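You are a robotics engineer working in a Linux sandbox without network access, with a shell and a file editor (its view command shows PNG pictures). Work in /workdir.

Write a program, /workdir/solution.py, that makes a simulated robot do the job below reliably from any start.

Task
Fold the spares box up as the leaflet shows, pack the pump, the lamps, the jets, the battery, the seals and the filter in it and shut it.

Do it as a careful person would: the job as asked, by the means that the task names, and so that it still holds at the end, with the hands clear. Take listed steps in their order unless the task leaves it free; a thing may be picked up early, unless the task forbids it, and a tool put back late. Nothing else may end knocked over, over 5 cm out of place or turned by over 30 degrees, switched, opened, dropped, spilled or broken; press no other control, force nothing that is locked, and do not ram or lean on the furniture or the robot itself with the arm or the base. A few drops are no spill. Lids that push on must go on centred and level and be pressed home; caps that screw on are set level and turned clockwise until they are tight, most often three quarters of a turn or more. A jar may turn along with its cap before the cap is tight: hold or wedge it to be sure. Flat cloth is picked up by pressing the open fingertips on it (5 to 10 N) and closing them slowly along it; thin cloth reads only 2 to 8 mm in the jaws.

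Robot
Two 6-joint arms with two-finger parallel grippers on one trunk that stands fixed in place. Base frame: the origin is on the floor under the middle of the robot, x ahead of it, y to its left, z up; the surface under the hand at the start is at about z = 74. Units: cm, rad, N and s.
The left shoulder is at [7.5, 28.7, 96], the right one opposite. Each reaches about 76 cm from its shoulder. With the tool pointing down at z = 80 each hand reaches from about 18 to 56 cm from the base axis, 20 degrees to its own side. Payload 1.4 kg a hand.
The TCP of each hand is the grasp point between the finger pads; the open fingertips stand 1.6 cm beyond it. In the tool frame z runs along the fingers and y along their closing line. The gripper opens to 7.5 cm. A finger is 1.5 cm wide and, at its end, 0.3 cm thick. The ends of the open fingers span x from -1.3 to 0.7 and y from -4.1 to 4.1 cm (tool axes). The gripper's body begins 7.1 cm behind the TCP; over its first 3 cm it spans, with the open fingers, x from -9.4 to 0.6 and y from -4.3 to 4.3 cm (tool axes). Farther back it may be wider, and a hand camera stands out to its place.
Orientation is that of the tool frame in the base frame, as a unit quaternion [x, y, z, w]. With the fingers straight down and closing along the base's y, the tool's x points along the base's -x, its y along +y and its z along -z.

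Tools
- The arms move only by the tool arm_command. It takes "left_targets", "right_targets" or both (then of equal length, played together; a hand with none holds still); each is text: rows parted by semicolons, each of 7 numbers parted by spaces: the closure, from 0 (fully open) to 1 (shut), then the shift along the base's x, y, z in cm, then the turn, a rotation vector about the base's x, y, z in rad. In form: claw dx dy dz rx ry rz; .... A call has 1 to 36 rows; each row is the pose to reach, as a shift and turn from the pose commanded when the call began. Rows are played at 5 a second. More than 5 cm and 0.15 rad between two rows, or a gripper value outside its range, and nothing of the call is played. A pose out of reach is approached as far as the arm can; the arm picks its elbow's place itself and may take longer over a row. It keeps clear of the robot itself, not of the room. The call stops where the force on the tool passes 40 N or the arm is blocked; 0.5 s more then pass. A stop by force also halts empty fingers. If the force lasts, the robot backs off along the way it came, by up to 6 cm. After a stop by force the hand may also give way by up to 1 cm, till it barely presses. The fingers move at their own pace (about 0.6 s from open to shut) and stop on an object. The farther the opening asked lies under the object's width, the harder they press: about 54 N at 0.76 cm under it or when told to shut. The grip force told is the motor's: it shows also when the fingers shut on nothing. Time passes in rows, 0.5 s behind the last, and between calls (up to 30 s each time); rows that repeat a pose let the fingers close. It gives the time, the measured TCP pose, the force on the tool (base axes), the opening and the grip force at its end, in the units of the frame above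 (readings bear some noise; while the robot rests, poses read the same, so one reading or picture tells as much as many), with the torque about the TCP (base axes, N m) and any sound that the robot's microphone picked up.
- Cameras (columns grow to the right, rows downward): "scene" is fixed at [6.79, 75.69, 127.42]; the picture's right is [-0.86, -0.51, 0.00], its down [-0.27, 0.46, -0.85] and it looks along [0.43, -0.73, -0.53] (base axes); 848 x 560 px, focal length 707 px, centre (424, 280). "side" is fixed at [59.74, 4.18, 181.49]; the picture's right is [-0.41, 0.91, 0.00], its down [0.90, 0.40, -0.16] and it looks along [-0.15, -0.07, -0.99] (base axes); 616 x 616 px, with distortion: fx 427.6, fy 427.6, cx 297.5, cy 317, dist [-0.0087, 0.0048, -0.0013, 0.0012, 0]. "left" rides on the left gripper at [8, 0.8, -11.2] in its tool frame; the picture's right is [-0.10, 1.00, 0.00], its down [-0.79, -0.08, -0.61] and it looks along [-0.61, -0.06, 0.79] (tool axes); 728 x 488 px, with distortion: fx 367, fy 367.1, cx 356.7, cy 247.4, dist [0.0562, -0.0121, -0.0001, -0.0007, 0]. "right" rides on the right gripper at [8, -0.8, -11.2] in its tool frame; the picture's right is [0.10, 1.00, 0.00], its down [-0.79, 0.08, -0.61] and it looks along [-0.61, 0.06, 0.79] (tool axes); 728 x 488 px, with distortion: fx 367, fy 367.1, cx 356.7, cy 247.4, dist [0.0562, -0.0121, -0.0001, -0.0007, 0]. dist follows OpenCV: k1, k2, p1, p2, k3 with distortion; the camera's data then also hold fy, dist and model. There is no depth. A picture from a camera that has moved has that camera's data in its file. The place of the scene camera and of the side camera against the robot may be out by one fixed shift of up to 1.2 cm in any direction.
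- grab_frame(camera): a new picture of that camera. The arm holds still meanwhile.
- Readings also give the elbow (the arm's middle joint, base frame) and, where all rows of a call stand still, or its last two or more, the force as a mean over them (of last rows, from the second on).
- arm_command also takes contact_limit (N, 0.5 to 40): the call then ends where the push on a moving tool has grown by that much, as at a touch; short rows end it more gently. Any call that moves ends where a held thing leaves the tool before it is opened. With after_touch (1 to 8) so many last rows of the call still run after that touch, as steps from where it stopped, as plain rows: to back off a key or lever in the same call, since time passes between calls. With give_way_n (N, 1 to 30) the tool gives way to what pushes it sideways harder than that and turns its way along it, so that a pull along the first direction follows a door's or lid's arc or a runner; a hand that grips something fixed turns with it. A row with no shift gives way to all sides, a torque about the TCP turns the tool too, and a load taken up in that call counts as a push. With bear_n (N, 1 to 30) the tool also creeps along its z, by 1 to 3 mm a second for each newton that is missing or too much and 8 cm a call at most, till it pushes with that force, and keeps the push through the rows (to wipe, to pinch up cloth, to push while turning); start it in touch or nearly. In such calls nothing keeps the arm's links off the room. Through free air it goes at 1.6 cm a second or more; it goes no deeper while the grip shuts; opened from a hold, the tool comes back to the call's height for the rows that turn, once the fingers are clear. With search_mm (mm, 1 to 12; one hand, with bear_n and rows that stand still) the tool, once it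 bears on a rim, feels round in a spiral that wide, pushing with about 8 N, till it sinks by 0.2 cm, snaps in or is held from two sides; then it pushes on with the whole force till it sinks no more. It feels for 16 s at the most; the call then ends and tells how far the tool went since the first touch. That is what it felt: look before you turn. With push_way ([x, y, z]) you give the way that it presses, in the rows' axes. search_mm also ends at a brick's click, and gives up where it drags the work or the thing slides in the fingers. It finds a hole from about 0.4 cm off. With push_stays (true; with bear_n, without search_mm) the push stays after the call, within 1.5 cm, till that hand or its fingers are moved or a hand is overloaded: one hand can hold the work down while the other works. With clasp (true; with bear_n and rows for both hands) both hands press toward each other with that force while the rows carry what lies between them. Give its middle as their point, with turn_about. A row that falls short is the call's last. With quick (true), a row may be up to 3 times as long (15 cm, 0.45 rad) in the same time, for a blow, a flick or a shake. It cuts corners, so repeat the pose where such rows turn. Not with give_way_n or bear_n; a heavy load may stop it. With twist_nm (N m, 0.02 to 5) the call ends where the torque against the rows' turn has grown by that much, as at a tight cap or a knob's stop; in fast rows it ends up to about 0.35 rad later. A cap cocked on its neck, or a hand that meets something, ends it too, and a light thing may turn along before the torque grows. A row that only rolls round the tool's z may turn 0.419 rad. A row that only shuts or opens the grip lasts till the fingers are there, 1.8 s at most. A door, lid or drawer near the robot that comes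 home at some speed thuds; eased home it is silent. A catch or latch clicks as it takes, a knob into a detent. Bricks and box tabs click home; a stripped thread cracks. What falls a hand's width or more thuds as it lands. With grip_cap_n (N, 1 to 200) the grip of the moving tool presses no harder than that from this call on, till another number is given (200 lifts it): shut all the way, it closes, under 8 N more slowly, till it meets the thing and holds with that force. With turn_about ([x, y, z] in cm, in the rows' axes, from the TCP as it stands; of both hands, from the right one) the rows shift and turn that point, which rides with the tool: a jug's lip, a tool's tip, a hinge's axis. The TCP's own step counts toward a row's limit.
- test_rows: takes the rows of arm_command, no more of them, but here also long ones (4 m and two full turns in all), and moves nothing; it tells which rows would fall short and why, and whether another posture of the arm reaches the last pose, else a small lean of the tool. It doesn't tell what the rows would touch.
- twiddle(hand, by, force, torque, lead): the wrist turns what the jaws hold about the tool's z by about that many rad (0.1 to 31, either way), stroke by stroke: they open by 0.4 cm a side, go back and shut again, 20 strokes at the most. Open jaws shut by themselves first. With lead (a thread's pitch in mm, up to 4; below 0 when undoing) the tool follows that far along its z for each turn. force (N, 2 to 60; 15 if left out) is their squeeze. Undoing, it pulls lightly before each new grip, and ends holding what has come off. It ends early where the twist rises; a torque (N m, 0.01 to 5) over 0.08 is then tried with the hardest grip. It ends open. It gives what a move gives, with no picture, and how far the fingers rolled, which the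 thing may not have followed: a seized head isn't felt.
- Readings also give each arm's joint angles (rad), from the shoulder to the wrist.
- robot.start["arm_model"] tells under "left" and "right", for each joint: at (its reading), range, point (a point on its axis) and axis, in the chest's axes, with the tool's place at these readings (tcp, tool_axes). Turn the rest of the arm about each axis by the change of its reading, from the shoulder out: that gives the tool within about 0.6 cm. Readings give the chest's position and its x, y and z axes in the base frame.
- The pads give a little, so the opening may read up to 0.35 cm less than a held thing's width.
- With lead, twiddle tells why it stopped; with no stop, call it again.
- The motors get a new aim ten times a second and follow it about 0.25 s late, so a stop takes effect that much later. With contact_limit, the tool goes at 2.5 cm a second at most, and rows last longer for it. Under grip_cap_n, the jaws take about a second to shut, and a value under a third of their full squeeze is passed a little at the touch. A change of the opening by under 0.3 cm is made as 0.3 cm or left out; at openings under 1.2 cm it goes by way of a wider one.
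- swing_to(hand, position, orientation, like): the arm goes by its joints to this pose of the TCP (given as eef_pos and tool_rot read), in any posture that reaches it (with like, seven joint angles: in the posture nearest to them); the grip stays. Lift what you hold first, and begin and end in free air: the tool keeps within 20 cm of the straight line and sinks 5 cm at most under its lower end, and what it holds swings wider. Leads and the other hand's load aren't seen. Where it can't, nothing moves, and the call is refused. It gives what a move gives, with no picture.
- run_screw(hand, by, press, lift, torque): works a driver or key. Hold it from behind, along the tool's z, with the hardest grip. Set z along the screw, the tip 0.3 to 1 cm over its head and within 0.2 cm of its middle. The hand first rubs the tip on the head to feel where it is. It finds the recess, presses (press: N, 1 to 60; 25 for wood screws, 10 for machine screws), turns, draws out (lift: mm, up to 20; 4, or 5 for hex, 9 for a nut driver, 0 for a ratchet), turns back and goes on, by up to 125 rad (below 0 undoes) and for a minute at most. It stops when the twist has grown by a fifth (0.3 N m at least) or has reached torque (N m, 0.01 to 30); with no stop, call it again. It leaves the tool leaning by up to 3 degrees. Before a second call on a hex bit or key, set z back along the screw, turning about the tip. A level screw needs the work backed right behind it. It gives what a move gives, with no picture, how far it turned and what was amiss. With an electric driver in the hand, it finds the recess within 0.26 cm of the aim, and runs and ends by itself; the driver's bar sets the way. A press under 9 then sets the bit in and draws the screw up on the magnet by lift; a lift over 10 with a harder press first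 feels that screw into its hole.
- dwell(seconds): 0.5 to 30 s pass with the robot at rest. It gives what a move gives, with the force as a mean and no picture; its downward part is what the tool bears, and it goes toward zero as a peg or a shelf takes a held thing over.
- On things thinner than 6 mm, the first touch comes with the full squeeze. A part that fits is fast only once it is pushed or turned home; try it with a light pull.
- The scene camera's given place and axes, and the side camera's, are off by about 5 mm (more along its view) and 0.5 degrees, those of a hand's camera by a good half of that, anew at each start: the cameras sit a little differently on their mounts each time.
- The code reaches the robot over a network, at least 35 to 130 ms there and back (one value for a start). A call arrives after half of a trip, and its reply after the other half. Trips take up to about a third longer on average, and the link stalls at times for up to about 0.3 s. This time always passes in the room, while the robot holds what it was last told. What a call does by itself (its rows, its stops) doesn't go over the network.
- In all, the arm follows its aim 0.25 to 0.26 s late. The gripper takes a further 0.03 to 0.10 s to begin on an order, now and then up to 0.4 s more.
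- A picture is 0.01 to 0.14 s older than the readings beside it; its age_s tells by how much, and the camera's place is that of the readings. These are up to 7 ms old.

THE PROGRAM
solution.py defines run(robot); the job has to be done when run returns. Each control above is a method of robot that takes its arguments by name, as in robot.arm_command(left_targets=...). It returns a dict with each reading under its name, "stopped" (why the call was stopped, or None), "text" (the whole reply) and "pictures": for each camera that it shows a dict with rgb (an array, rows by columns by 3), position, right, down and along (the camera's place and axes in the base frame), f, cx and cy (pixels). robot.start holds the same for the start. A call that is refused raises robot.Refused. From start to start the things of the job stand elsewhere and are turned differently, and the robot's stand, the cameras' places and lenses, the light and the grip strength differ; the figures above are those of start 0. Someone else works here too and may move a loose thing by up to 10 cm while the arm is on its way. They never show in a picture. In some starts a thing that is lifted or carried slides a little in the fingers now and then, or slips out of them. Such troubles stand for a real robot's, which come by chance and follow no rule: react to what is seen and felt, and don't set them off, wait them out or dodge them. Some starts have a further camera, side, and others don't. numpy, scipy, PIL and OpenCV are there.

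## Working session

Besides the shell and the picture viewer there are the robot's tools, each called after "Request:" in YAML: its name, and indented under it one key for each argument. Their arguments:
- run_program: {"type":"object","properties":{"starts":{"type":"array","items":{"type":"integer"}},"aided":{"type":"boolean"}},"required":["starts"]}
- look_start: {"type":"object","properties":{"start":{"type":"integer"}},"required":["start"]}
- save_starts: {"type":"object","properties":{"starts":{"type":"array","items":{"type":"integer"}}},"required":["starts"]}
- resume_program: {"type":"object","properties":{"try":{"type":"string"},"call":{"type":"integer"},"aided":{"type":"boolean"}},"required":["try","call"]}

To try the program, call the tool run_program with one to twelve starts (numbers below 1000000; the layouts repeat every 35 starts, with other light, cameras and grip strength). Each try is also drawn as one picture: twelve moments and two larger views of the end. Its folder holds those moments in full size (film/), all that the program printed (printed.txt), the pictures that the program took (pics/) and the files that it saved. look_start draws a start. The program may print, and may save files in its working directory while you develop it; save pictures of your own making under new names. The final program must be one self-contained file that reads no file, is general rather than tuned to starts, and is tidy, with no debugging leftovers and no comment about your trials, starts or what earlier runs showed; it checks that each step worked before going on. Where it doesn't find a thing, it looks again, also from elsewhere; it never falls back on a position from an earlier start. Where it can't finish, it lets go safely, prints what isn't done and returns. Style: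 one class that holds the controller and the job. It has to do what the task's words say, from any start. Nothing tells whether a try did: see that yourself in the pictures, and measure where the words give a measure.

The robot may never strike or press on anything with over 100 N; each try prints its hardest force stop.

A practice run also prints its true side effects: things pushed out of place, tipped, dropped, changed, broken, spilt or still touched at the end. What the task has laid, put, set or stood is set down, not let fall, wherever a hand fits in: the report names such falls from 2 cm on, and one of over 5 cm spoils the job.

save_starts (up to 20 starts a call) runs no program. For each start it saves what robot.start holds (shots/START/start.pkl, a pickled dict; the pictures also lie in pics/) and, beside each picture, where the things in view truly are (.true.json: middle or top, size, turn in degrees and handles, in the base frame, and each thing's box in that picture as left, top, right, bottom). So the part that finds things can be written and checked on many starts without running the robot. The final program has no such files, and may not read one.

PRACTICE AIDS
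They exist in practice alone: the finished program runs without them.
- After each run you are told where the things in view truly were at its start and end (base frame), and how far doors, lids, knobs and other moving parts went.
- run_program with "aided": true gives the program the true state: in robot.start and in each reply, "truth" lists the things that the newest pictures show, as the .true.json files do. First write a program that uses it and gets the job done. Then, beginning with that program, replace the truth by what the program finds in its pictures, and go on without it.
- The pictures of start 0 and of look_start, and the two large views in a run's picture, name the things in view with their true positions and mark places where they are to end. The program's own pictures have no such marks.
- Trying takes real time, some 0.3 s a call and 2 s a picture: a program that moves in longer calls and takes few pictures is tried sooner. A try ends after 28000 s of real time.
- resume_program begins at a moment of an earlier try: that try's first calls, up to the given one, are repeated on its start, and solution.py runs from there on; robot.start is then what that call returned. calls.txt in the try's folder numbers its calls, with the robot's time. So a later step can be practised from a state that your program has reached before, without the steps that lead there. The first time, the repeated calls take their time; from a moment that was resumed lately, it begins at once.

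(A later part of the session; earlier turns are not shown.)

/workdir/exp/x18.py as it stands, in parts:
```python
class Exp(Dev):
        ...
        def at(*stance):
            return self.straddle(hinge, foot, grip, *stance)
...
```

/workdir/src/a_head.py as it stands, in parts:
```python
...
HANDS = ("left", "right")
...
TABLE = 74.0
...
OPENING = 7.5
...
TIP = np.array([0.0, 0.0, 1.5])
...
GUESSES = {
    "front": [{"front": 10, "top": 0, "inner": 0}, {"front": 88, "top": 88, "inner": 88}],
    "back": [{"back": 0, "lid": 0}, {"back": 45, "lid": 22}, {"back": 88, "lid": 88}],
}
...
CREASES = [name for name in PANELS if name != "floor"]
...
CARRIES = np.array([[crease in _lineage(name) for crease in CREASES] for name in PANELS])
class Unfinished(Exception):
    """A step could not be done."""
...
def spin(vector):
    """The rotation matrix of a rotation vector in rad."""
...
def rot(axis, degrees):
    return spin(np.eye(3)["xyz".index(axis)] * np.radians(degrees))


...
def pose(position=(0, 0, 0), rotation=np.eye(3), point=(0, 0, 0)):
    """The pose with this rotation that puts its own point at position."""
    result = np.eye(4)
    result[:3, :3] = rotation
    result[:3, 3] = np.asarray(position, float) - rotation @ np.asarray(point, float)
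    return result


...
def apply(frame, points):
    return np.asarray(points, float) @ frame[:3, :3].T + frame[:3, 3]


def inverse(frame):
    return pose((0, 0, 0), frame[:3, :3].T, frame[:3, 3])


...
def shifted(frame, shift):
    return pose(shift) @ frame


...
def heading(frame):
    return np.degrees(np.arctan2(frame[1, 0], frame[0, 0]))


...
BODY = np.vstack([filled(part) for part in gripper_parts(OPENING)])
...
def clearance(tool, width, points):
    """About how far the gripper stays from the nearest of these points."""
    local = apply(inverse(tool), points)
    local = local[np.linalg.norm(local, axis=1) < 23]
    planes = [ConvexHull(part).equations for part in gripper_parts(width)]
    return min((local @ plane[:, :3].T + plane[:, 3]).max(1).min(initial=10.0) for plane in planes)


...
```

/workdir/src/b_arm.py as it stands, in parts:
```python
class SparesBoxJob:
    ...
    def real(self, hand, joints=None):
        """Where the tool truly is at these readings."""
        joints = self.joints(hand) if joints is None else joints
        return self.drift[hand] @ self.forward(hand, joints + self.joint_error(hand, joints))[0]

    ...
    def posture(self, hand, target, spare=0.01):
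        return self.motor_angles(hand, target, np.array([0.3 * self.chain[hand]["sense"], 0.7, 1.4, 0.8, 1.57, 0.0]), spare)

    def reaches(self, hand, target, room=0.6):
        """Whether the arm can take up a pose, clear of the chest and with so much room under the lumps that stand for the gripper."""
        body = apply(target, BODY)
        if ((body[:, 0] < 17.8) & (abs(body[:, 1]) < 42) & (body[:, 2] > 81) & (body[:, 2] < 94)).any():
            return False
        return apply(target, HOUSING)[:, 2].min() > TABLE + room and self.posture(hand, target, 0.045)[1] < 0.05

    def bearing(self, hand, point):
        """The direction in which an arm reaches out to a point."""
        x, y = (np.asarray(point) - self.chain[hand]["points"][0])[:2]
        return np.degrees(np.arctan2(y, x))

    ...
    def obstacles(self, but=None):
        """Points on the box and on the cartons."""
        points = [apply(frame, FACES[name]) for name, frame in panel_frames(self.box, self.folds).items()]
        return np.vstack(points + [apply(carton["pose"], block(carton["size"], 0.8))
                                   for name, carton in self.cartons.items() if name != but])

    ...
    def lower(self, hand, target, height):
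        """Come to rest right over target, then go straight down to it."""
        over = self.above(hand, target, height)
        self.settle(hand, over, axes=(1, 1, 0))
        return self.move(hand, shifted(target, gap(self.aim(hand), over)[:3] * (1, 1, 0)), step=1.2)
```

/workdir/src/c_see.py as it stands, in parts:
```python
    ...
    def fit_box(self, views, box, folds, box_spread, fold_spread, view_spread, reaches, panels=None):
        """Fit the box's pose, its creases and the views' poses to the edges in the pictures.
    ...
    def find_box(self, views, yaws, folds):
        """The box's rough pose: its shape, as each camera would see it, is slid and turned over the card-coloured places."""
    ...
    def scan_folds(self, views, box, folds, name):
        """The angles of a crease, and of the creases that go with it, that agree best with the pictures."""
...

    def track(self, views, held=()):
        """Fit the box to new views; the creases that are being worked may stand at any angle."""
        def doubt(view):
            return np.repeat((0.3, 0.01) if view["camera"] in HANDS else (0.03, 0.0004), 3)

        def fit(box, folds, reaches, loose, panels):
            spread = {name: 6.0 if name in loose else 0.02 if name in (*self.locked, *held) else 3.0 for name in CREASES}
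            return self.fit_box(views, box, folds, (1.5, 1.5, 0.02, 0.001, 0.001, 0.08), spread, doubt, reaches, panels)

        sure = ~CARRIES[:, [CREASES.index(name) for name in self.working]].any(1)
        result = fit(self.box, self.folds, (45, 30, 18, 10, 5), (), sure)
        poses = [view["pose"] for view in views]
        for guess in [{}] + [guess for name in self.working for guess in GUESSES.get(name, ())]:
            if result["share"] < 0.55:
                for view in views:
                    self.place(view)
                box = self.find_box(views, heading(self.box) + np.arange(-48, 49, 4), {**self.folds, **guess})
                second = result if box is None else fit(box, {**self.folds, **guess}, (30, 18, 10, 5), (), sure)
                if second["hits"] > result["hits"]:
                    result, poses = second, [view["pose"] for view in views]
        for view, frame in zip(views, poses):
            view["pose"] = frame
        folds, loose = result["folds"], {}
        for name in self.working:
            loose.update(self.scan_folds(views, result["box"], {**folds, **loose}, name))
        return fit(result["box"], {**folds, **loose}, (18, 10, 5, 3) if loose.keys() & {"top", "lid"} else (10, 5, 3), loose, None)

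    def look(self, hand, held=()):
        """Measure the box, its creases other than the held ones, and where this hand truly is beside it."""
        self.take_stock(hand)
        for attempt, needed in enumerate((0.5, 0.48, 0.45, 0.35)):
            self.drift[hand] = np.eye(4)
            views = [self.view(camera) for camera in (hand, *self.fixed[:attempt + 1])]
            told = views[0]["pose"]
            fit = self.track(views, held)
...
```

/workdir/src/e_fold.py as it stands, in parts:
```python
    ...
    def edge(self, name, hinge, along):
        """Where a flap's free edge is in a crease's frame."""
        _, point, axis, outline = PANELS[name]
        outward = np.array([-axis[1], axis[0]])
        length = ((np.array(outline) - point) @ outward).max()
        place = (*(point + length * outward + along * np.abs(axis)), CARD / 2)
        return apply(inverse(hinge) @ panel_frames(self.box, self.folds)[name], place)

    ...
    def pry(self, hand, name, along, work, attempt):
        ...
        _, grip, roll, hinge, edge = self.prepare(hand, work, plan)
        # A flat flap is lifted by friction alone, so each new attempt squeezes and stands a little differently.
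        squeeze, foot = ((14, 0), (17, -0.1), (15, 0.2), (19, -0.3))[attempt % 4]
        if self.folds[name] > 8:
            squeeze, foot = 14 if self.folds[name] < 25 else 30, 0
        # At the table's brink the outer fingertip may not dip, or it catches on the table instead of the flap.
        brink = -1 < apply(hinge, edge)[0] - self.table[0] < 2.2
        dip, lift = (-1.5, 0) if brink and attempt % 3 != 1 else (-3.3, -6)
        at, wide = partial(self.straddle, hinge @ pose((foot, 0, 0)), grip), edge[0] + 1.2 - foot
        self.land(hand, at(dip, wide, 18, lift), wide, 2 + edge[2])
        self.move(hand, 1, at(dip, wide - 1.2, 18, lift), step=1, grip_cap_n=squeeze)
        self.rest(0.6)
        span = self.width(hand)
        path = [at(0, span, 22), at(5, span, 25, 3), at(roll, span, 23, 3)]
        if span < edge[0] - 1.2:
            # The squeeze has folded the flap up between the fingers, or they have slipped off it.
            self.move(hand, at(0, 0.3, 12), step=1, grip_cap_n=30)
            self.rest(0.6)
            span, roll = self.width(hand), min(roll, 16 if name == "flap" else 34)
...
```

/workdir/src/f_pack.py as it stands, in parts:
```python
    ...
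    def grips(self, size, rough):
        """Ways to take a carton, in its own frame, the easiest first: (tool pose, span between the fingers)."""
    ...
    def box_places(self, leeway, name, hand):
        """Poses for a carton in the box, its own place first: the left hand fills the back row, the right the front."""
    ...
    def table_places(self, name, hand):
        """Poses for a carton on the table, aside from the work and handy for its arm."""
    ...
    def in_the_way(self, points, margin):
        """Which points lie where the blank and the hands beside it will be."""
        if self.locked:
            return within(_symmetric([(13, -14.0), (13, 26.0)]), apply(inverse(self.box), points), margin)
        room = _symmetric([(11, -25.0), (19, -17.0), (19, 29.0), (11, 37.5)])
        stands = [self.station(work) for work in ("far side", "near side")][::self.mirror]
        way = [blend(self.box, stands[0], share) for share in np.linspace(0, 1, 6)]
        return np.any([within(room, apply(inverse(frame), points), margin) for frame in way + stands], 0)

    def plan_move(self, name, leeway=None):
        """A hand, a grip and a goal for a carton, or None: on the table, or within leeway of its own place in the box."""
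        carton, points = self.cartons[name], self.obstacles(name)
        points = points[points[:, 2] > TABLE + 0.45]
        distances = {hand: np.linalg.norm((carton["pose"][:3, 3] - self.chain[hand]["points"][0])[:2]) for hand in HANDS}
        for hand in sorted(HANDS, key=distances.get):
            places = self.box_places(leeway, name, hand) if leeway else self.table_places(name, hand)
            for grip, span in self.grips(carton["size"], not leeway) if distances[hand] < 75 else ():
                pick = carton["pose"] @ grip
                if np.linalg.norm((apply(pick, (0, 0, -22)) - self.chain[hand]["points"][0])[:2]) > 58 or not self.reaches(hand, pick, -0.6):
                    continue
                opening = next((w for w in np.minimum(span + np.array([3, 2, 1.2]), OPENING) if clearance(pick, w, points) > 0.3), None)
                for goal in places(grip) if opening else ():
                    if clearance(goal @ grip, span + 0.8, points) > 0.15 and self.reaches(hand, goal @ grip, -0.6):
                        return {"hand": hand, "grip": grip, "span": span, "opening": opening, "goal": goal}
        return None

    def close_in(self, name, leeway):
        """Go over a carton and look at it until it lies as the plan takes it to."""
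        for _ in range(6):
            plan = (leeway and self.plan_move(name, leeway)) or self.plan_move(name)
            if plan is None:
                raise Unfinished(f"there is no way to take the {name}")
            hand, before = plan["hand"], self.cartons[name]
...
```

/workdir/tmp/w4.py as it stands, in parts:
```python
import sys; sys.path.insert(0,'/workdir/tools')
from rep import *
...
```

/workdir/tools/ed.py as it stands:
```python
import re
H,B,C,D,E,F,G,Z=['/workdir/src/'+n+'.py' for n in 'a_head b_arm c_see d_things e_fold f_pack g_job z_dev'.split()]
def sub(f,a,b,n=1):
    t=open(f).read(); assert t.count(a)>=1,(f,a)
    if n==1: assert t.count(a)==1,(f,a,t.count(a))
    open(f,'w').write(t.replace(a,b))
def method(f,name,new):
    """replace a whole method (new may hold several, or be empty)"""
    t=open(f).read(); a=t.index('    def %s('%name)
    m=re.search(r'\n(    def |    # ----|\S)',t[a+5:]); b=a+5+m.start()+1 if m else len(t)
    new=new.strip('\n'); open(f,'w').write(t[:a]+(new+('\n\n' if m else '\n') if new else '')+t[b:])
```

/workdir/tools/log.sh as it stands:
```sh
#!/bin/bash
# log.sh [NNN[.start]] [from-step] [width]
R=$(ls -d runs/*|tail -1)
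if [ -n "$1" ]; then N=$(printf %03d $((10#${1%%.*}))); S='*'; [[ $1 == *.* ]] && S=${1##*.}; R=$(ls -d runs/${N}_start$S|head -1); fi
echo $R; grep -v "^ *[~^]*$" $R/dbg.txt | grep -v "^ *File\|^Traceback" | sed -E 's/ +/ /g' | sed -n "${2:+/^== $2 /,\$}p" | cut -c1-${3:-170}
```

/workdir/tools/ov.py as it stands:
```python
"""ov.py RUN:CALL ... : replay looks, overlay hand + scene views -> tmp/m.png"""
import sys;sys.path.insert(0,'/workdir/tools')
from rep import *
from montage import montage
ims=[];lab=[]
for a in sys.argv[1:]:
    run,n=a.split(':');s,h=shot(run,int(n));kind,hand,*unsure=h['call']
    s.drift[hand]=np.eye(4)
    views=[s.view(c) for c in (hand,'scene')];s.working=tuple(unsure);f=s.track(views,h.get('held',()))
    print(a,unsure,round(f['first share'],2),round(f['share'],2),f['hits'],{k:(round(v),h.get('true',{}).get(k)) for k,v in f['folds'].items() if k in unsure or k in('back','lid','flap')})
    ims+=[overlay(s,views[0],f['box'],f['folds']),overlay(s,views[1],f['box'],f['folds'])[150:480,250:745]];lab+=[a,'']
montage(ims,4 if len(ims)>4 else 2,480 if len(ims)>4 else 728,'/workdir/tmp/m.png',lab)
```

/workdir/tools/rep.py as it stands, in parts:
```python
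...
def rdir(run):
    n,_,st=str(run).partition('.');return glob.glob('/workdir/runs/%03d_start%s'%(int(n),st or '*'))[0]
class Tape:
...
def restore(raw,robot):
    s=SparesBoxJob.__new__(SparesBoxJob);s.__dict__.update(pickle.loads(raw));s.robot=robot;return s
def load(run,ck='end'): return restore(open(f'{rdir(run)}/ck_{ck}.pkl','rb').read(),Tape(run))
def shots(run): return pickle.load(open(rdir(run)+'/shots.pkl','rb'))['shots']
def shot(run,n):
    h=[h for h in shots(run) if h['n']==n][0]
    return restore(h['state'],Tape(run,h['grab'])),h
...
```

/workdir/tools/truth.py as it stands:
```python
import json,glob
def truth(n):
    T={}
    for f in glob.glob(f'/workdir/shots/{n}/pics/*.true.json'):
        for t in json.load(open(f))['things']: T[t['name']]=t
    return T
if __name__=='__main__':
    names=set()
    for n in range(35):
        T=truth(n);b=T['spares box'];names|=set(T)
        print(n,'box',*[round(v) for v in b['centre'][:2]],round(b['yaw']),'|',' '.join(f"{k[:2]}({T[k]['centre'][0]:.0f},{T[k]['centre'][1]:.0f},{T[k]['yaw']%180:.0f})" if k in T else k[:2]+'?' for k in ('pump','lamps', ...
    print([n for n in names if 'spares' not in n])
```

```bash
cd /workdir; python3 tools/ov.py 123.67:417 123.67:656; sed -n 79,194p src/c_see.py
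```

```text
123.67:417 [('wing', 1)] 0.58 0.72 183 {'back': (-2, -0.0), 'lid': (2, 0.0), 'flap': (-1, 0.2), ('wing', 1): (0, 0.0)}
123.67:656 [('wing', 1)] 0.95 0.81 219 {'back': (-3, -0.0), 'lid': (2, 0.0), 'flap': (-1, 0.3), ('wing', 1): (40, 37.1)}
    def covered(self, frames, eye, points, margin):
        """For each point: whether card lies before it, and whether its ray meets card at all."""
        before, met = np.zeros(len(points), bool), np.zeros(len(points), bool)
        for name, frame in frames.items():
            back = inverse(frame)
            start, ends = apply(back, eye), apply(back, points)
            rise = ends[:, 2] - start[2]
            share = (CARD / 2 - start[2]) / np.where(abs(rise) < 1e-9, 1e-9, rise)
            hit = within(PANELS[name][3], start + share[:, None] * (ends - start), margin) & (share > 0)
            met |= hit
            before |= hit & ((1 - share) * np.linalg.norm(ends - start, axis=1) > 0.25)
        return before, met

    def outline(self, view, box, folds, panels=None):
        """The edges of the box, or of some of its panels, that this view should show."""
        frames = panel_frames(box, folds)
        stack = np.array(list(frames.values()))[EDGES[:, 0].astype(int)]
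        eye = view["pose"][:3, 3]
        middle = np.einsum("nij,nj->ni", stack[:, :3], np.c_[EDGES[:, 1:3], np.tile((CARD / 2, 1), (len(EDGES), 1))])
        outward = np.einsum("nij,nj->ni", stack[:, :3, :2], EDGES[:, 3:5])
        rays = (eye - middle) / np.linalg.norm(eye - middle, axis=1)[:, None]
        facing = (rays * stack[:, :3, 2]).sum(1)
        crease = EDGES[:, 5].astype(int)
        bend = np.where(crease >= 0, np.array([folds[name] for name in CREASES])[crease], 0.0)
        lit = (crease == -1) & ((rays * outward).sum(1) > 0) & (outward[:, 2] > 0.5)
        points = middle + (np.sign(facing) * np.where(lit, -0.5, 1) * CARD / 2)[:, None] * stack[:, :3, 2]
        points -= (np.sign(facing) * CARD / 2 * np.tan(np.radians(np.clip(bend, 0, 100) / 2)))[:, None] * outward
        pixels = project(view, points)
        along = project(view, points + 0.05 * np.cross(outward, stack[:, :3, 2])) - pixels
        normals = np.c_[along[:, 1], -along[:, 0]] / (np.linalg.norm(along, axis=1)[:, None] + 1e-9)
        normals *= np.sign((normals * (project(view, points + 0.05 * outward) - pixels)).sum(1))[:, None]
        keep = (abs(facing) > 0.13) & ((crease < 0) | (bend > 35)) & (sample(view["clear"], pixels) > 0.99)
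        keep &= (apply(inverse(view["pose"]), points)[:, 2] > 3) & (True if panels is None else panels[EDGES[:, 0].astype(int)])
        keep[keep] = ~self.covered(frames, eye, (points + lit[:, None] * 0.25 * outward)[keep], 0.1)[0]
        sideways = outward - (outward * rays).sum(1)[:, None] * rays
        beside = points + 0.55 * sideways / np.linalg.norm(sideways, axis=1)[:, None]
        free = crease == -2
        free[keep] |= ~self.covered(frames, eye, beside[keep], 0.0)[1]
        keep &= ~(free & (crease >= 0) & (facing > 0))
        return {"panel": EDGES[keep, 0].astype(int), "local": np.einsum("nji,nj->ni", stack[keep, :3, :3], points[keep] - stack[keep, :3, 3]),
                "pixels": pixels[keep], "normals": normals[keep], "free": free[keep], "cut": crease[keep] < 0,
                "slot": crease[keep] == -2}

    def edge_strength(self, view, edges, reach):
        """How much each place along the edges' normals looks like the end of a card face."""
        offsets = np.arange(-reach - 3, reach + 3.1, 0.5)
        line = edges["pixels"][:, None] + offsets[:, None] * edges["normals"][:, None]
        warm, light, tint, clear = (sample(view[key], line) for key in ("warm", "light", "tint", "clear"))
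        inner, outer = slice(4, -8), slice(8, -4)
        drop = (warm[:, inner] - warm[:, outer]) / (np.maximum(warm[:, :-12], 0) + 15)
        change = (light[:, inner] - light[:, outer]) / (light[:, :-12] + 15)
        shade = np.where(edges["cut"][:, None], np.maximum(change, -0.7 * change), abs(change))
        strength = np.where(edges["free"][:, None], drop, 2 * shade)
        strength *= (tint[:, :-12] > 0.22) & (clear[:, :-12] > 0.99) & (clear[:, 12:] > 0.99)
        return strength, offsets[6:-6]

    def fit_box(self, views, box, folds, box_spread, fold_spread, view_spread, reaches, panels=None):
        """Fit the box's pose, its creases and the views' poses to the edges in the pictures.

        The spreads tell how far each may be off. Returns the box, the folds, the information
        matrix of all unknowns and the share of the expected edges that were found."""
        size = 6 + len(CREASES)
        spread = np.r_[box_spread, np.radians([fold_spread.get(name, 1.0) for name in CREASES]),
                       np.concatenate([view_spread(view) for view in views])]
        total, folds = np.zeros(len(spread)), dict(folds)
        for reach in reaches:
            found = []
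            for view in views:
                edges = self.outline(view, box, folds, panels)
                near = reach if view["camera"] in HANDS else max(2, round(reach / 3))
                strength, offsets = self.edge_strength(view, edges, near)
                offset, height = peak(np.minimum(strength, 0.6 + 0.1 * strength) * (1 - 0.3 * (offsets / near) ** 2), offsets)
                edges["targets"] = edges["pixels"] + offset[:, None] * edges["normals"]
                edges["trust"] = np.where(edges["free"], 1.0 * (height > 0.2), 0.35 * (height > 0.13))
                edges["trust"] *= ~edges["slot"] | (reach <= 5)
                edges["scale"] = max(0.6, near / 5)
                found.append(edges)
            for _ in range(3):
                frames = panel_frames(box, folds)
                stack = np.array(list(frames.values()))
                pivots = np.array([apply(frames[name], (*PANELS[name][1], CARD / 2)) for name in CREASES])
                axes = np.array([frames[name][:3, :2] @ PANELS[name][2] for name in CREASES])
                normal, pull, hits, expected = np.diag(spread ** -2.0), total / spread ** 2, [], []
                for k, (view, edges) in enumerate(zip(views, found)):
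                    frame = stack[edges["panel"]]
                    points = np.einsum("nij,nj->ni", frame[:, :3, :3], edges["local"]) + frame[:, :3, 3]
                    pixels = project(view, points)
                    miss = ((pixels - edges["targets"]) * edges["normals"]).sum(1)
                    grade = np.stack([((project(view, points + 0.01 * axis) - pixels) * edges["normals"]).sum(1) / 0.01
                                      for axis in np.eye(3)], 1)
                    slope = np.zeros((len(points), len(spread)))
                    slope[:, :6] = np.c_[grade, np.cross(points - box[:3, 3], grade)]
                    slope[:, 6:size] = (np.cross(axes, points[:, None] - pivots) * grade[:, None]).sum(2) * CARRIES[edges["panel"]]
                    slope[:, size + 6 * k:size + 6 * k + 6] = -np.c_[grade, np.cross(points - self.pivot(view), grade)]
                    weight = edges["trust"] / (1 + (miss / edges["scale"]) ** 2) / (2.5 * edges["scale"]) ** 2
                    normal += slope.T @ (slope * weight[:, None])
                    pull += slope.T @ (weight * miss)
                    hits.append((edges["free"] & (edges["trust"] > 0) & (abs(miss) < 1.5)).sum())
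                    expected.append(edges["free"].sum())
                step = -np.linalg.solve(normal, pull)
                total += step
                box = about(box[:3, 3], step[:6]) @ box
                folds = {name: folds[name] + np.degrees(step[6 + k]) for k, name in enumerate(CREASES)}
                for k, view in enumerate(views):
                    view["pose"] = about(self.pivot(view), step[size + 6 * k:size + 6 * k + 6]) @ view["pose"]
        return {"box": box, "folds": folds, "information": normal, "hits": sum(hits), "share": sum(hits) / (sum(expected) + 1),
                "first share": (hits[0] + 5) / (expected[0] + 5)}

    def pivot(self, view):
        """The point about which a view's pose is least sure to turn: a hand's TCP, or the camera."""
        if view["camera"] in HANDS:
            return (view["pose"] @ inverse(self.mount[view["camera"]]))[:3, 3]
        return view["pose"][:3, 3]

    # ---------------------------------------------------------------- finding the blank, calibration
```

View /workdir/tmp/m.png

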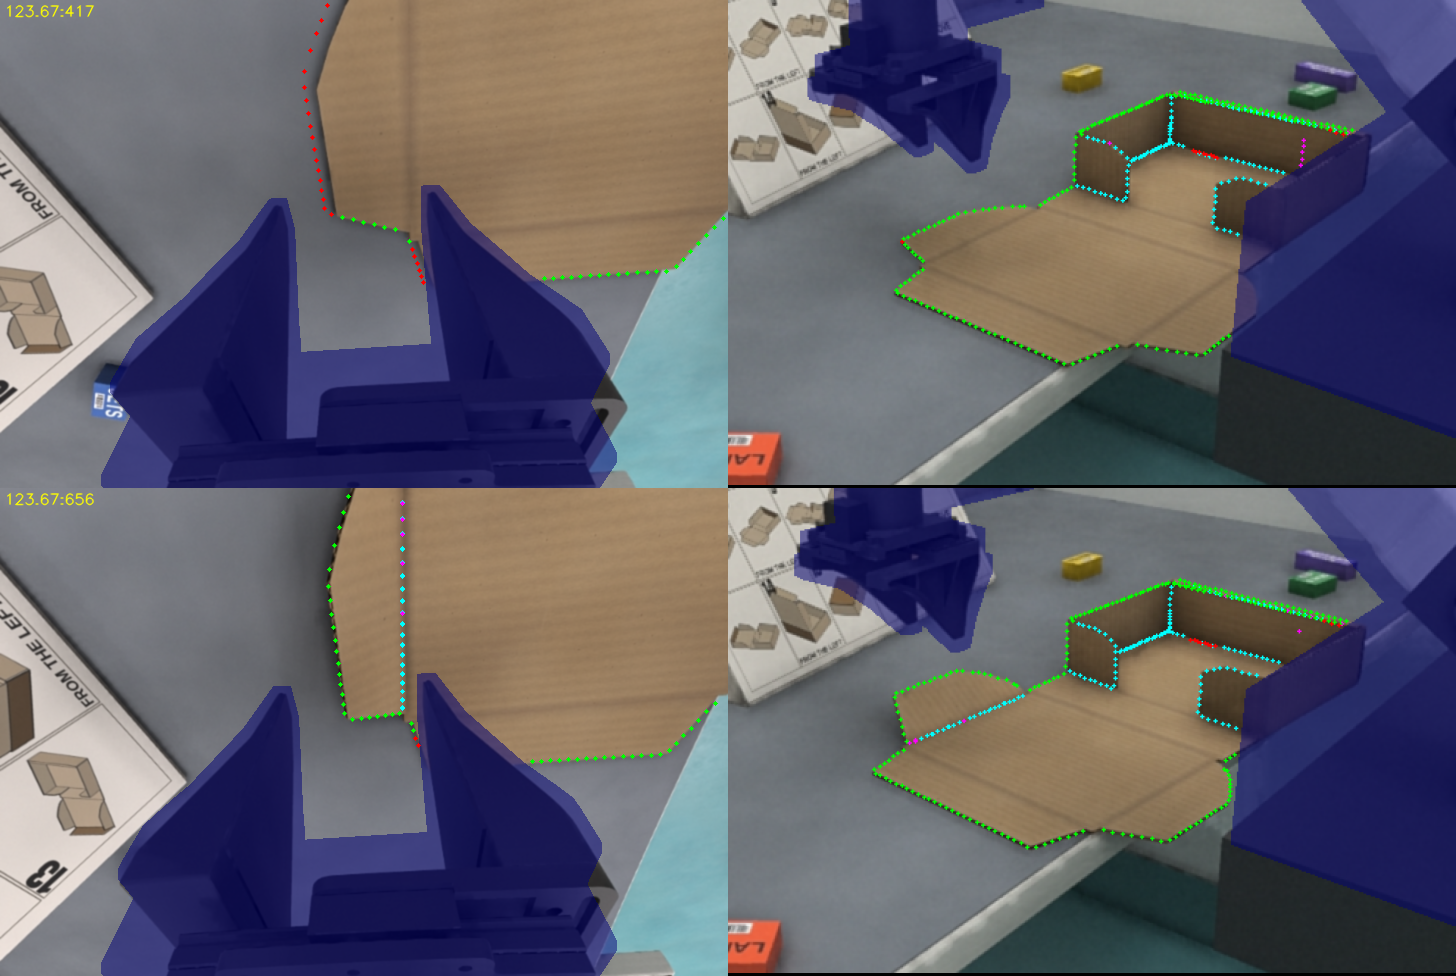

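```bash
cd /workdir; python3 - <<'E'
import sys;sys.path.insert(0,'/workdir/tools')
from ed import *
method(C,'track','''    def track(self, views, held=()):
        """Fit the box to new views; the creases that are being worked may stand at any angle."""
        def doubt(view):
            return np.repeat((0.3, 0.01) if view["camera"] in HANDS else (0.03, 0.0004), 3)

        def adopt(state):
            for view, frame in zip(views, state["poses"]):
                view["pose"] = frame
            return state

        def fit(state, reaches, loose, panels):
            spread = {name: 6.0 if name in loose else 0.02 if name in (*self.locked, *held) else 3.0 for name in CREASES}
            adopt(state)
            result = self.fit_box(views, state["box"], state["folds"], (1.5, 1.5, 0.02, 0.001, 0.001, 0.08), spread, doubt, reaches, panels)
            return {**result, "poses": [view["pose"] for view in views]}

        def better(*results):
            return adopt(max(results, key=lambda result: result["hits"]))

        sure = ~CARRIES[:, [CREASES.index(name) for name in self.working]].any(1)
        expected = {"box": self.box, "folds": self.folds, "poses": [view["pose"] for view in views]}
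        rough = fit(expected, (45, 30, 18, 10, 5), (), sure)
        for guess in [{}] + [guess for name in self.working for guess in GUESSES.get(name, ())]:
            if rough["share"] < 0.55:
                state = adopt({**expected, "folds": {**self.folds, **guess}})
                state["box"] = self.find_box(views, heading(self.box) + np.arange(-48, 49, 4), state["folds"])
                rough = adopt(rough) if state["box"] is None else better(rough, fit(state, (30, 18, 10, 5), (), sure))
        loose = {}
        for name in self.working:
            loose.update(self.scan_folds(views, rough["box"], {**rough["folds"], **loose}, name))
        rough["folds"].update(loose)
        fine = fit(rough, (18, 10, 5, 3) if loose.keys() & {"top", "lid"} else (10, 5, 3), loose, None)
        return fine if fine["first share"] > 0.8 else better(fine, fit(rough, (30, 18, 10, 5, 3), loose, None))
''')
E
cat > tmp/t16.py <<'E'
import sys,re;sys.path.insert(0,'/workdir/tools')
from rep import *
for run in sys.argv[1:]:
    R=rdir(run);log={int(m[1]):(float(m[2]),m[0]) for m in re.finditer(r' (\d+) look \w \(.*?\) sh ([\d.]+),.*',open(R+'/dbg.txt').read())}
    for h in shots(run):
        if h['call'][0]!='look' or h['n'] not in log or log[h['n']][0]>0.8: continue
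        try:
            s=restore(h['state'],Tape(run,h['grab']));kind,hand,*unsure=h['call']
            s.drift[hand]=np.eye(4);views=[s.view(c) for c in (hand,'scene')];told=views[0]['pose']
        except AssertionError: continue
        calls=[];fb=s.fit_box
        def spy(views,*a,**k):
            r=fb(views,*a,**k);calls.append((r,views[0]['pose']));return r
        s.fit_box=spy
        f=s.track(views,h.get('held',()))
        tip=apply(s.real(hand),TIP)
        def desc(r,p):
            d=apply(inverse(r['box'])@p@inverse(told),tip)
            return d,f"{r['first share']:.2f}/{r['hits']} "+" ".join(f"{r['folds'][k]:.0f}" for k in unsure)
        if len(calls)>=3 and calls[-1][0]['hits']>calls[-2][0]['hits']:
            a,b=desc(*calls[-2]),desc(*calls[-1])
            if np.linalg.norm(a[0]-b[0])>0.15 or abs(calls[-1][0]['first share']-calls[-2][0]['first share'])>0.08:
                print(run,h['n'],hand[0],unsure,a[1],'->',b[1],'true',[round(h['true'].get(k,-99)) for k in unsure],'shift',b[0]-a[0],flush=True)
E
(timeout 560 python3 tmp/t16.py 123.67 123.36 123.47 123.53 123.60 > tmp/t16a.txt 2>&1 &) ; timeout 560 python3 tmp/t16.py 123.54 123.58 123.65 123.68 > tmp/t16b.txt 2>&1; sleep 20; awk 'NR<6 || !/123.67 [456]/' tmp/t16a.txt; cat tmp/t16b.txt
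```

```text
123.67 386 l [('back ear', 1)] 0.70/178 -6 -> 0.60/182 -8 true [-8] shift [-0.15 -0.13 -0.09]
123.67 407 l [('wing', 1)] 0.53/179 1 -> 0.89/199 1 true [1] shift [ 0.64 -0.47  0.39]
123.67 417 l [('wing', 1)] 0.58/183 0 -> 0.96/199 0 true [0] shift [ 0.59 -0.42  0.36]
123.67 428 l [('wing', 1)] 0.54/183 0 -> 0.96/203 0 true [0] shift [ 0.62 -0.44  0.36]
123.67 439 l [('wing', 1)] 0.59/186 -0 -> 0.98/199 -0 true [0] shift [ 0.61 -0.44  0.38]
123.67 733 l [('wing', -1)] 0.75/172 59 -> 0.78/176 63 true [64] shift [ 0.24 -0.08 -0.01]
123.36 677 l ['back'] 0.80/292 87 -> 0.81/296 88 true [88] shift [ 0.11 -0.17 -0.17]
123.47 658 l ['back'] 0.54/216 96 -> 0.75/241 99 true [87] shift [ 0.02 -0.02 -0.  ]
123.54 158 r [('side', 1)] 0.53/316 21 -> 0.96/359 21 true [22] shift [-0.37  0.15 -0.26]
123.68 250 l [('front ear', 1)] 0.80/263 -3 -> 0.90/312 -12 true [-99] shift [-0.02  0.04 -0.01]
123.68 360 l [('wing', -1)] 0.71/236 23 -> 0.81/246 23 true [24] shift [0.03 0.2  0.1 ]
```

```bash
cd /workdir; python3 - <<'E'
import sys;sys.path.insert(0,'/workdir/tools')
from ed import *
sub(E,'''        at, wide = partial(self.straddle, hinge @ pose((foot, 0, 0)), grip), edge[0] + 1.2 - foot
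''','''        at, wide = partial(self.straddle, hinge @ pose((foot, 0, 0)), grip), min(edge[0] + 2.2, np.hypot(*edge[::2]) + 1.2) - foot
''')
sub(E,'at(dip, wide - 1.2, 18, lift)','at(dip, edge[0] - foot, 18, lift)')
E
cat > tmp/u16.py <<'E'
import sys;sys.path.insert(0,'/workdir/tools')
from rep import *
s=load('123.45',1)
c=s.cartons['lamps'];print(c['pose'][:3,3],heading(c['pose']))
p=s.plan_move('lamps');g=p['grip'];pick=c['pose']@g
print(p['hand'],pick,p['span'],p['opening'])
for r in (0,1,2,3,4,5,6,8,10,12,14):
    t=shifted(pick,(0,0,r));body=apply(t,BODY);z=((body[:, 0] < 17.8) & (abs(body[:, 1]) < 42) & (body[:, 2] > 81) & (body[:, 2] < 94))
    print(r,z.sum(),body[z][:,0].min(initial=99),s.posture('left',t,0.045))
print(s.chain['left']['range'],s.chain['left']['points'])
# start 42
s,h=shot('123.42',545)
s.cartons['pump']['pose']=pose((47.5,32.6,74),rot('z',90))
p=s.plan_move('pump',1.3);pick=s.cartons['pump']['pose']@p['grip'];print(pick,s.folds['back'])
for r in range(0,20,2): print(r,clearance(shifted(pick,(0,0,r)),p['opening'],s.obstacles('pump')))
E
python3 tmp/u16.py; cat tmp/r4.py | head -40
```

```text
[21.5  36.47 74.  ] 99.11482683190155
left [[-0.12  0.99 -0.11 21.66]
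 [ 0.73  0.16  0.66 35.48]
 [ 0.67  0.   -0.74 75.98]
 [ 0.    0.    0.    1.  ]] 4.0 7.0
0 0 99.0 (array([ 0.46,  0.67,  2.51,  0.43,  2.17, -0.83]), np.float64(1.857441993904351e-05))
1 11 15.955853482559112 (array([ 0.46,  0.62,  2.52,  0.47,  2.17, -0.83]), np.float64(1.8313465096681826e-05))
2 39 15.924053669710867 (array([ 0.46,  0.58,  2.52,  0.51,  2.17, -0.83]), np.float64(1.8047525483915128e-05))
3 52 15.924053669710867 (array([ 0.46,  0.53,  2.52,  0.56,  2.17, -0.83]), np.float64(1.7776347999136612e-05))
4 83 15.924053669710867 (array([ 0.46,  0.48,  2.53,  0.6 ,  2.17, -0.83]), np.float64(1.7498858530800956e-05))
5 112 15.924053669710867 (array([ 0.46,  0.43,  2.52,  0.65,  2.17, -0.83]), np.float64(1.7213787998001007e-05))
6 160 15.924053669710867 (array([ 0.46,  0.39,  2.52,  0.7 ,  2.17, -0.83]), np.float64(1.6920115628514027e-05))
8 219 15.924053669710867 (array([ 0.46,  0.3 ,  2.51,  0.8 ,  2.17, -0.83]), np.float64(1.630540829925911e-05))
10 219 15.924053669710867 (array([ 0.46,  0.22,  2.49,  0.9 ,  2.17, -0.83]), np.float64(1.5656969963449638e-05))
12 219 15.924053669710867 (array([ 0.46,  0.15,  2.46,  1.  ,  2.17, -0.83]), np.float64(1.4983699775657552e-05))
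14 208 15.924053669710867 (array([ 0.46,  0.08,  2.43,  1.1 ,  2.17, -0.83]), np.float64(1.4297865787302549e-05))
[[-2.58  3.02]
 [-1.54  2.06]
 [ 0.03  3.05]
 [-1.54  1.54]
 [ 0.03  3.11]
 [-2.06  2.06]] [[  6.    30.    91.92]
 [  7.92  29.43  96.01]
 [ 14.06  27.63 121.62]
 [ 38.14  20.56 119.15]
 [ 41.96  19.44 111.77]
 [ 38.16  20.51 108.22]]
[[ 0.   1.   0.  47.5]
 [ 1.  -0.   0.  32.6]
 [ 0.   0.  -1.  76.1]
 [ 0.   0.   0.   1. ]] 41.59451160979541
0 1.8088168434100051
2 1.0601628489469643
4 -0.3141641482845561
6 -0.41416414828456993
8 -0.1982427065388368
10 0.0974978851516699
12 0.8393465501204128
14 2.671224995699131
16 4.503103441277849
18 6.302157283664288
import sys; sys.path.insert(0,'/workdir/tools')
from rep import *
from truth import truth
import multiprocessing as mp
def setup(n):
    st=pickle.load(open(f'/workdir/shots/{n}/start.pkl','rb'))
    class R: start=st
    s=SparesBoxJob(R); T=truth(n); b=T['spares box']; s.box=pose((*b['centre'][:2],TABLE),rot('z',b['yaw']))
    if abs(b['yaw'])>90: s.swap_sides()
    views=[s.view(c,st['pictures'][s.limb(c)]) for c in (*s.fixed,*HANDS)]
    s.table=s.find_table(views)
    for k in CARTONS:
        if k in T: s.cartons[k]={'pose':s.mirrored(pose((*T[k]['centre'][:2],TABLE),rot('z',T[k]['yaw']))),'size':CARTONS[k][0]}
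    return s
def job(n):
    s=setup(n); out=[f"{n} T{np.round(s.table)} {s.box[:2,3].round()} {heading(s.box):.0f}"]
    goal=s.station('far side' if s.mirror>0 else 'near side')
    for h in HANDS:
        try:
            g=s.end_grips(h,[blend(s.box,goal,k) for k in np.linspace(0,1,6)]); l=apply(inverse(s.box)@g[0],TIP); s.above(h,g[0],5)
            if abs(l[0])>1: out.append(f"{h[0]}X{l[0]:.0f}")
        except Unfinished as e: out.append(str(e))
    for k,c in list(s.cartons.items()):
        f=c['pose']; h=min(HANDS,key=lambda h:np.linalg.norm((f[:3,3]-s.chain[h]['points'][0])[:2])); d=(f[:3,3]-s.chain[h]['points'][0])*(1,1,0); r=np.linalg.norm(d)
        if 33<r<62 and f[0,3]>27: continue
        res=''
        for e in (0,1.5,3):
            c['pose']=shifted(f,unit(d)*e*(1 if r>50 else -1)); p=s.plan_move(k)
            res+=' -' if p is None else f" {np.degrees(np.arccos(min(1,-p['grip'][2,2]))):.0f}/{np.linalg.norm(apply(p['grip'],TIP)[:2]):.1f}"
        c['pose']=f; out.append(f"{k[:2]} r{r:.0f}{res}")
    return ' | '.join(out)
if __name__=='__main__':
    for l in mp.Pool(2).imap(job,[int(a) for a in sys.argv[1:]] or range(35)): print(l,flush=True)
```

```bash
cd /workdir; python3 - <<'E'
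import sys;sys.path.insert(0,'/workdir/tools')
from ed import *
sub(B,'(body[:, 2] > 81) &','(body[:, 2] > 82.5) &')
method(B,'above','''    def hover(self, hand, target, rise):
        """The pose so much higher, or None: leaning, turned, drawn in or moved off the chest as far as the arm's reach asks."""
        tip = apply(target, TIP) + (0, 0, rise)
        outward = rot("z", self.bearing(hand, tip))[:, 0]
        leans = (0, 4, 8, 12, 17, 23, 30, 40, -8, -16)
        options = [(turn, lean, -back * outward) for turn in (0, 8, -8) for lean in leans for back in (0, 0.2 * rise)]
        options += [(0, lean, (ahead, 0, 0)) for ahead in (1, 2, 3, 4.5) if ahead < 0.65 * rise for lean in (0, -8, 8)]
        for turn, lean, shift in options:
            rotation = spin(np.radians(lean) * np.cross(outward, (0, 0, 1))) @ rot("z", turn) @ target[:3, :3]
            if self.reaches(hand, pose(tip + shift, rotation, TIP)):
                return pose(tip + shift, rotation, TIP)
        return None

    def above(self, hand, target, rise):
        result = self.hover(hand, target, rise)
        if result is None:
            raise Unfinished(f"the {hand} hand can't get above {np.round(target[:3, 3])}")
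        return result
''')
method(D and F,'plan_move','''    def plan_move(self, name, leeway=None):
        """A hand, a grip and a goal for a carton, or None: on the table, or within leeway of its own place in the box."""
        def gets_to(hand, target):
            return self.reaches(hand, target, -0.6) and all(self.hover(hand, target, rise) is not None for rise in (2.2, 5, 8))

        carton, points = self.cartons[name], self.obstacles(name)
        # A hand comes straight down, so it also has to keep out from under the lid, which may stand a little higher or lower.
        lid = points[points[:, 2] > TABLE + 9] + self.box[:3, 1]
        points = np.vstack([points, *(lid - (0, 0, drop) for drop in range(-1, 18, 2))])
        points = points[points[:, 2] > TABLE + 0.45]
        distances = {hand: np.linalg.norm((carton["pose"][:3, 3] - self.chain[hand]["points"][0])[:2]) for hand in HANDS}
        for hand in sorted(HANDS, key=distances.get):
            places = self.box_places(leeway, name, hand) if leeway else self.table_places(name, hand)
            for grip, span in self.grips(carton["size"], not leeway) if distances[hand] < 75 else ():
                pick = carton["pose"] @ grip
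                if np.linalg.norm((apply(pick, (0, 0, -22)) - self.chain[hand]["points"][0])[:2]) > 58 or not gets_to(hand, pick):
                    continue
                opening = next((w for w in np.minimum(span + np.array([3, 2, 1.2]), OPENING) if clearance(pick, w, points) > 0.3), None)
                for goal in places(grip) if opening else ():
                    if clearance(goal @ grip, span + 0.8, points) > 0.15 and gets_to(hand, goal @ grip):
                        return {"hand": hand, "grip": grip, "span": span, "opening": opening, "goal": goal}
        return None
''')
sub(F,'(13, 26.0)]','(13, 31.0)]')
E
cat > tmp/u17.py <<'E'
import sys,time;sys.path.insert(0,'/workdir/tools')
from rep import *
import multiprocessing as mp
def job(a):
    mode,x,y=a
    s=load('123.45',1) if mode=='flat' else load('123.42',13)
    name='lamps';s.cartons={name:s.cartons[name]};out=''
    for hd in range(0,180,30):
        s.cartons[name]['pose']=pose((x,y,74),rot('z',hd));t=time.time()
        p=(mode!='flat' and s.plan_move(name,1.3));q=p or s.plan_move(name)
        out+='B' if p else 't' if q else '-'
    return out
if __name__=='__main__':
    s=load('123.45',1);p=s.plan_move('lamps');print(p['hand'],p['goal'][:2,3],s.cartons['lamps']['pose']@p['grip'])
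    for mode,xs,ys in (('flat',(20,22,24,26),(-48,-40,-32,-24,36,44,52)),('box',(24,28,34,42,50),(-30,-22,34,38,42,50))):
        R=mp.Pool(2).map(job,[(mode,x,y) for x in xs for y in ys]);print(mode,ys)
        for i,x in enumerate(xs): print(x,*R[i*len(ys):(i+1)*len(ys)],flush=True)
E
time timeout 570 python3 tmp/u17.py
```

```text
left [27.  43.7] [[-0.13  0.99 -0.08 21.63]
 [ 0.84  0.16  0.52 35.69]
 [ 0.53  0.   -0.85 76.06]
 [ 0.    0.    0.    1.  ]]
flat (-48, -40, -32, -24, 36, 44, 52)
20 tttttt tttttt tttttt tttttt tttttt tttttt tttttt
22 tttttt tttttt tttttt tttttt tttttt tttttt tttttt
24 tttttt tttttt tttttt tttttt tttttt tttttt tttttt
26 tttttt tttttt tttttt tttttt tttttt tttttt tttttt
box (-30, -22, 34, 38, 42, 50)
24 BBBBBB BBBBBB tBBBBt tBBBBt BBBBBB BBBBBB
28 BBBBBB BBBBBB BBBBBB BBBBBB BBBBBB BBBBBB
34 BBBBBB BBBBBB BBBBBB BBBBBB BBBBBB BBBBBB
42 BBBBBB BBBBBB BBBBBB BBBBBB BBBBBB BBBBBB
50 BBBBBB BBBBBB BBBBBB BBBBBB BBBBBB BBBBBB
real	0m10.892s
user	0m19.756s
sys	0m0.142s
```

```bash
cd /workdir; tools/log.sh 123.67 2 150 | head -28; tools/log.sh 123.54 6 190 | head -30; tools/log.sh 123.54 17 170 | head -24
```

```text
runs/123_start67
== 2 the right side call 77 t 104
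 77 t=104 pry right S+ far side
 77 t=104 slide
 79 look r (48.8,14.8,35) sh 0.98,0.91/231 dr 0.2,-0.5,-0.2 err -0.1,0.6,0.9 S+=-0 
 90 look r (45.5,12.1,23) sh 0.96,0.86/306 dr -0.0,-0.1,-0.0 err -0.1,0.5,0.4 S+=-2 
 92 t=141 slide
 94 look r (45.5,12.0,23) sh 0.99,0.87/197 dr 0.1,-0.4,-0.2 err -0.1,0.4,0.4 S+=-1 
 105 look r (44.3,10.3,18) sh 0.96,0.88/336 dr -0.1,-0.1,-0.1 err -0.0,0.4,0.2 S+=-2 
 107 t=171 slide
 109 look r (44.3,10.3,18) sh 0.99,0.88/193 dr 0.0,-0.4,-0.2 err -0.0,0.4,0.2 S+=-1 
 121 look r (43.8,9.3,16) sh 0.96,0.88/334 dr -0.1,-0.2,-0.1 err -0.1,0.4,0.8 S+=-2 
 123 t=203 slide
 125 look r (43.8,9.3,16) sh 0.99,0.89/185 dr 0.2,-0.4,-0.1 err -0.1,0.4,0.8 S+=-1 
 136 look r (43.3,8.1,13) sh 0.98,0.89/331 dr -0.1,-0.2,-0.2 err 0.0,0.4,0.1 S+=-2 
 138 t=232 slide
 140 look r (43.3,8.1,13) sh 1.00,0.91/190 dr 0.2,-0.5,-0.2 err -0.0,0.4,0.1 S+=-1 
 151 look r (38.6,-0.7,-5) sh 0.98,0.93/274 dr 0.1,-0.2,-0.1 err 0.0,0.4,0.1 S+=0(0) 
 154 look r (38.7,-0.7,-5) sh 0.97,0.92/265 dr -0.2,-0.4,-0.2 err 0.1,0.4,0.2 S+=0(0) 
 164 look r (38.6,-0.7,-5) sh 0.99,0.92/256 dr -0.2,-0.4,-0.2 err 0.0,0.5,0.1 S+=4(5) 
 166 t=286 pry right S+ far side
 ! stopped 175 pry<raise_flap<attempt row 2 (right hand): force at 40 [ 0.64 0.73 2.06 -0.41 1.9 -1.06]
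 175 look r (38.8,-0.9,-5) sh 0.66,0.82/177 dr -0.1,0.0,0.1 err 0.2,0.3,1.0 S+=26(28) 
 177 t=306 pry right S+ far side
 178 look r (38.6,-0.7,-5) sh 0.97,0.92/254 dr -0.2,-0.4,-0.2 err 0.1,0.4,0.9 S+=28(28) 
 191 look r (38.3,-0.7,-4) sh 0.84,0.87/232 dr -0.3,-0.3,-0.3 err 0.0,0.5,0.6 S+=67(67) 
 194 t=340 bend right S+
 200 look r (38.1,-0.4,-4) sh 0.95,0.91/234 dr -0.2,-0.2,-0.4 err -0.1,0.4,0.6 S+=84(85) 
runs/123_start54
== 6 the front wall with its top and the inner wall call 423 t 695
 423 t=695 tilt
 425 look r (39.8,0.4,-4) sh 0.77,0.87/310 dr 0.1,0.1,0.1 err -1.6,0.2,-0.9 front=-1(1) top=3(0) inner=3(-0) 
 434 look r (39.6,0.4,-4) sh 0.87,0.91/320 dr 0.1,0.2,0.1 err -1.6,0.3,-0.7 front=16(17) top=3(0) inner=3(-0) 
 437 t=721 roll_front
 439 look l (39.6,0.3,-4) sh 0.95,0.94/303 dr 0.1,0.3,-0.1 err -1.6,0.2,-0.7 front=16(17) top=2 inner=2 
 445 look r (39.5,0.3,-4) sh 0.94,0.94/299 dr 0.1,0.4,-0.1 err -1.7,0.2,-0.7 front=18(17) top=-1(0) inner=-0(-0) 
 ! stopped 457 lock_front<fold_front<attempt row 1 (right hand): the held thing left the tool; the commanded [0.49 0.94 1.33 0.81 1.51 0.56]
 ! stopped 458 lock_front<fold_front<attempt row 1 (right hand): the held thing left the tool; the commanded [0.49 0.94 1.32 0.82 1.55 0.56]
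 ! 464 heard: click, click
 ! 467 left hand out of reach, approached as far as the arm can: row 6 (row 6: the arm would meet the other arm; short by 0.4 cm and 0.0 rad)
 468 look r (40.0,0.4,-4) sh 0.97,0.88/298 dr -0.0,0.1,0.0 err -1.6,0.4,-0.6 front=87(90) top=63(85) inner=62(94) F+=83(90) 
== 7 the right back ear call 470 t 773
 470 t=773 carry
 ! 471 left hand out of reach, approached as far as the arm can: row 2 (row 2: the arm would meet the other arm; short by 2.5 cm and 0.0 rad)
 472 look r (40.0,0.2,-3) sh 0.88,0.76/271 dr 0.1,0.1,-0.0 err -1.6,0.2,-0.4 top=90(85) B+=-0 
 ! 475 left hand out of reach, approached as far as the arm can: row 1 (row 1: the arm would meet the other arm; short by 0.8 cm and 0.0 rad)
 476 look r (40.0,0.2,-3) sh 0.83,0.75/256 dr 0.1,0.0,-0.1 err -1.6,0.2,-0.4 top=90(85) B+=-0 
 ! 479 left hand out of reach, approached as far as the arm can: row 1 (row 1: the arm would meet the other arm; short by 0.5 cm and 0.0 rad)
 480 look r (40.0,0.2,-3) sh 0.83,0.74/236 dr -0.0,0.0,-0.1 err -1.6,0.2,-0.4 top=90(85) B+=-0 
 ! 483 left hand out of reach, approached as far as the arm can: row 1 (row 1: the arm would meet the other arm; short by 0.5 cm and 0.0 rad)
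 484 look r (40.0,0.2,-3) sh 1.00,0.74/226 dr -0.0,-0.0,0.0 err -1.6,0.2,-0.4 top=90(85) B+=-0 
 488 look r (40.0,0.2,-3) sh 0.75,0.74/278 dr 0.1,0.2,-0.0 err -1.6,0.2,-0.4 top=90(85) B+=-0 
 496 look r (38.5,-0.4,-5) sh 0.86,0.76/273 dr 0.2,0.1,0.0 err -1.7,0.2,-0.2 top=90(84) inner=90(95) B+=-0 
 500 look r (38.5,-0.4,-5) sh 0.93,0.79/315 dr -0.2,0.1,0.2 err -1.7,0.2,-0.1 top=90(84) inner=90(95) B+=-1 
 506 look l (38.5,-0.3,-5) sh 0.81,0.74/239 dr -0.1,0.2,-0.1 err -1.7,0.3,-0.3 top=90(84) inner=90(95) B+=-0(-12) 
 514 look l (38.5,-0.4,-5) sh 0.72,0.75/281 dr -0.1,0.2,0.1 err -1.6,0.2,-0.2 top=90(84) inner=90(95) B+=83(89) 
== 8 the left back ear call 516 t 828
 517 look l (38.5,-0.4,-5) sh 0.87,0.77/268 dr 0.1,0.3,0.0 err -1.6,0.2,-0.2 top=90(84) inner=90(95) B-=-4(-1) 
runs/123_start54
== 17 packing the seals call 811 t 1352
 813 see seals(31.5,-37.6) m0.06 e(-1.3,0.2,2)
 plan seals right lean 0 span 3.4 open 6.4 goal [39.59 -2.81] in
 820 see seals(33.6,-44.9) m0.18 e(-1.4,0.4,2)
 822 see seals(33.6,-45.1) m0.06 e(-1.4,0.2,2)
 plan seals right lean 0 span 3.4 open 6.4 goal [39.59 -2.81] in
 ! stopped 827 travel<carry_carton<move_carton row 6 (right hand): the held thing left the tool; the commanded [-0.36 0.4 1.91 0.77 1.57 -0.35]
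 832 see seals?
 832 t=1380 search seals
 833 look r (39.4,0.5,-5) sh 0.77,0.68/209 dr -0.1,-0.2,0.0 err -1.7,0.0,0.2 top=90(84) inner=90(96) 
 835 see seals?
 836 look r (39.4,0.6,-5) sh 0.76,0.68/220 dr -0.2,-0.2,0.1 err -1.7,0.1,0.2 top=90(84) inner=90(96) 
 838 see seals?
 843 see seals(33.5,-45.4) m0.04 e(-1.6,-0.2,0)
 845 see seals(33.5,-45.6) m0.06 e(-1.6,-0.4,0)
 plan seals right lean 0 span 3.4 open 6.4 goal [39.61 -2.77] in
 852 look r (39.4,0.5,-5) sh 0.69,0.67/222 dr 0.1,0.0,0.1 err -1.7,0.0,0.2 top=90(84) inner=90(96) 
 860 see seals(39.8,-3.1) m0.18 e(-1.4,0.3,2)
== 18 packing the filter call 860 t 1410
 862 see filter(45.0,-42.3) m0.07 e(-1.3,-0.1,1)
 plan filter right lean 0 span 2.4 open 5.4 goal [44.88 -3.14] in
 866 look r (39.4,0.5,-5) sh 0.76,0.69/230 dr -0.2,-0.1,-0.1 err -1.7,0.0,0.2 top=90(84) inner=90(96) 
 874 see filter(45.3,-3.2) m0.07 e(-1.5,0.2,-0)
```

```bash
cd /workdir
python3 tools/build.py -
```

```text
2190 lines
```

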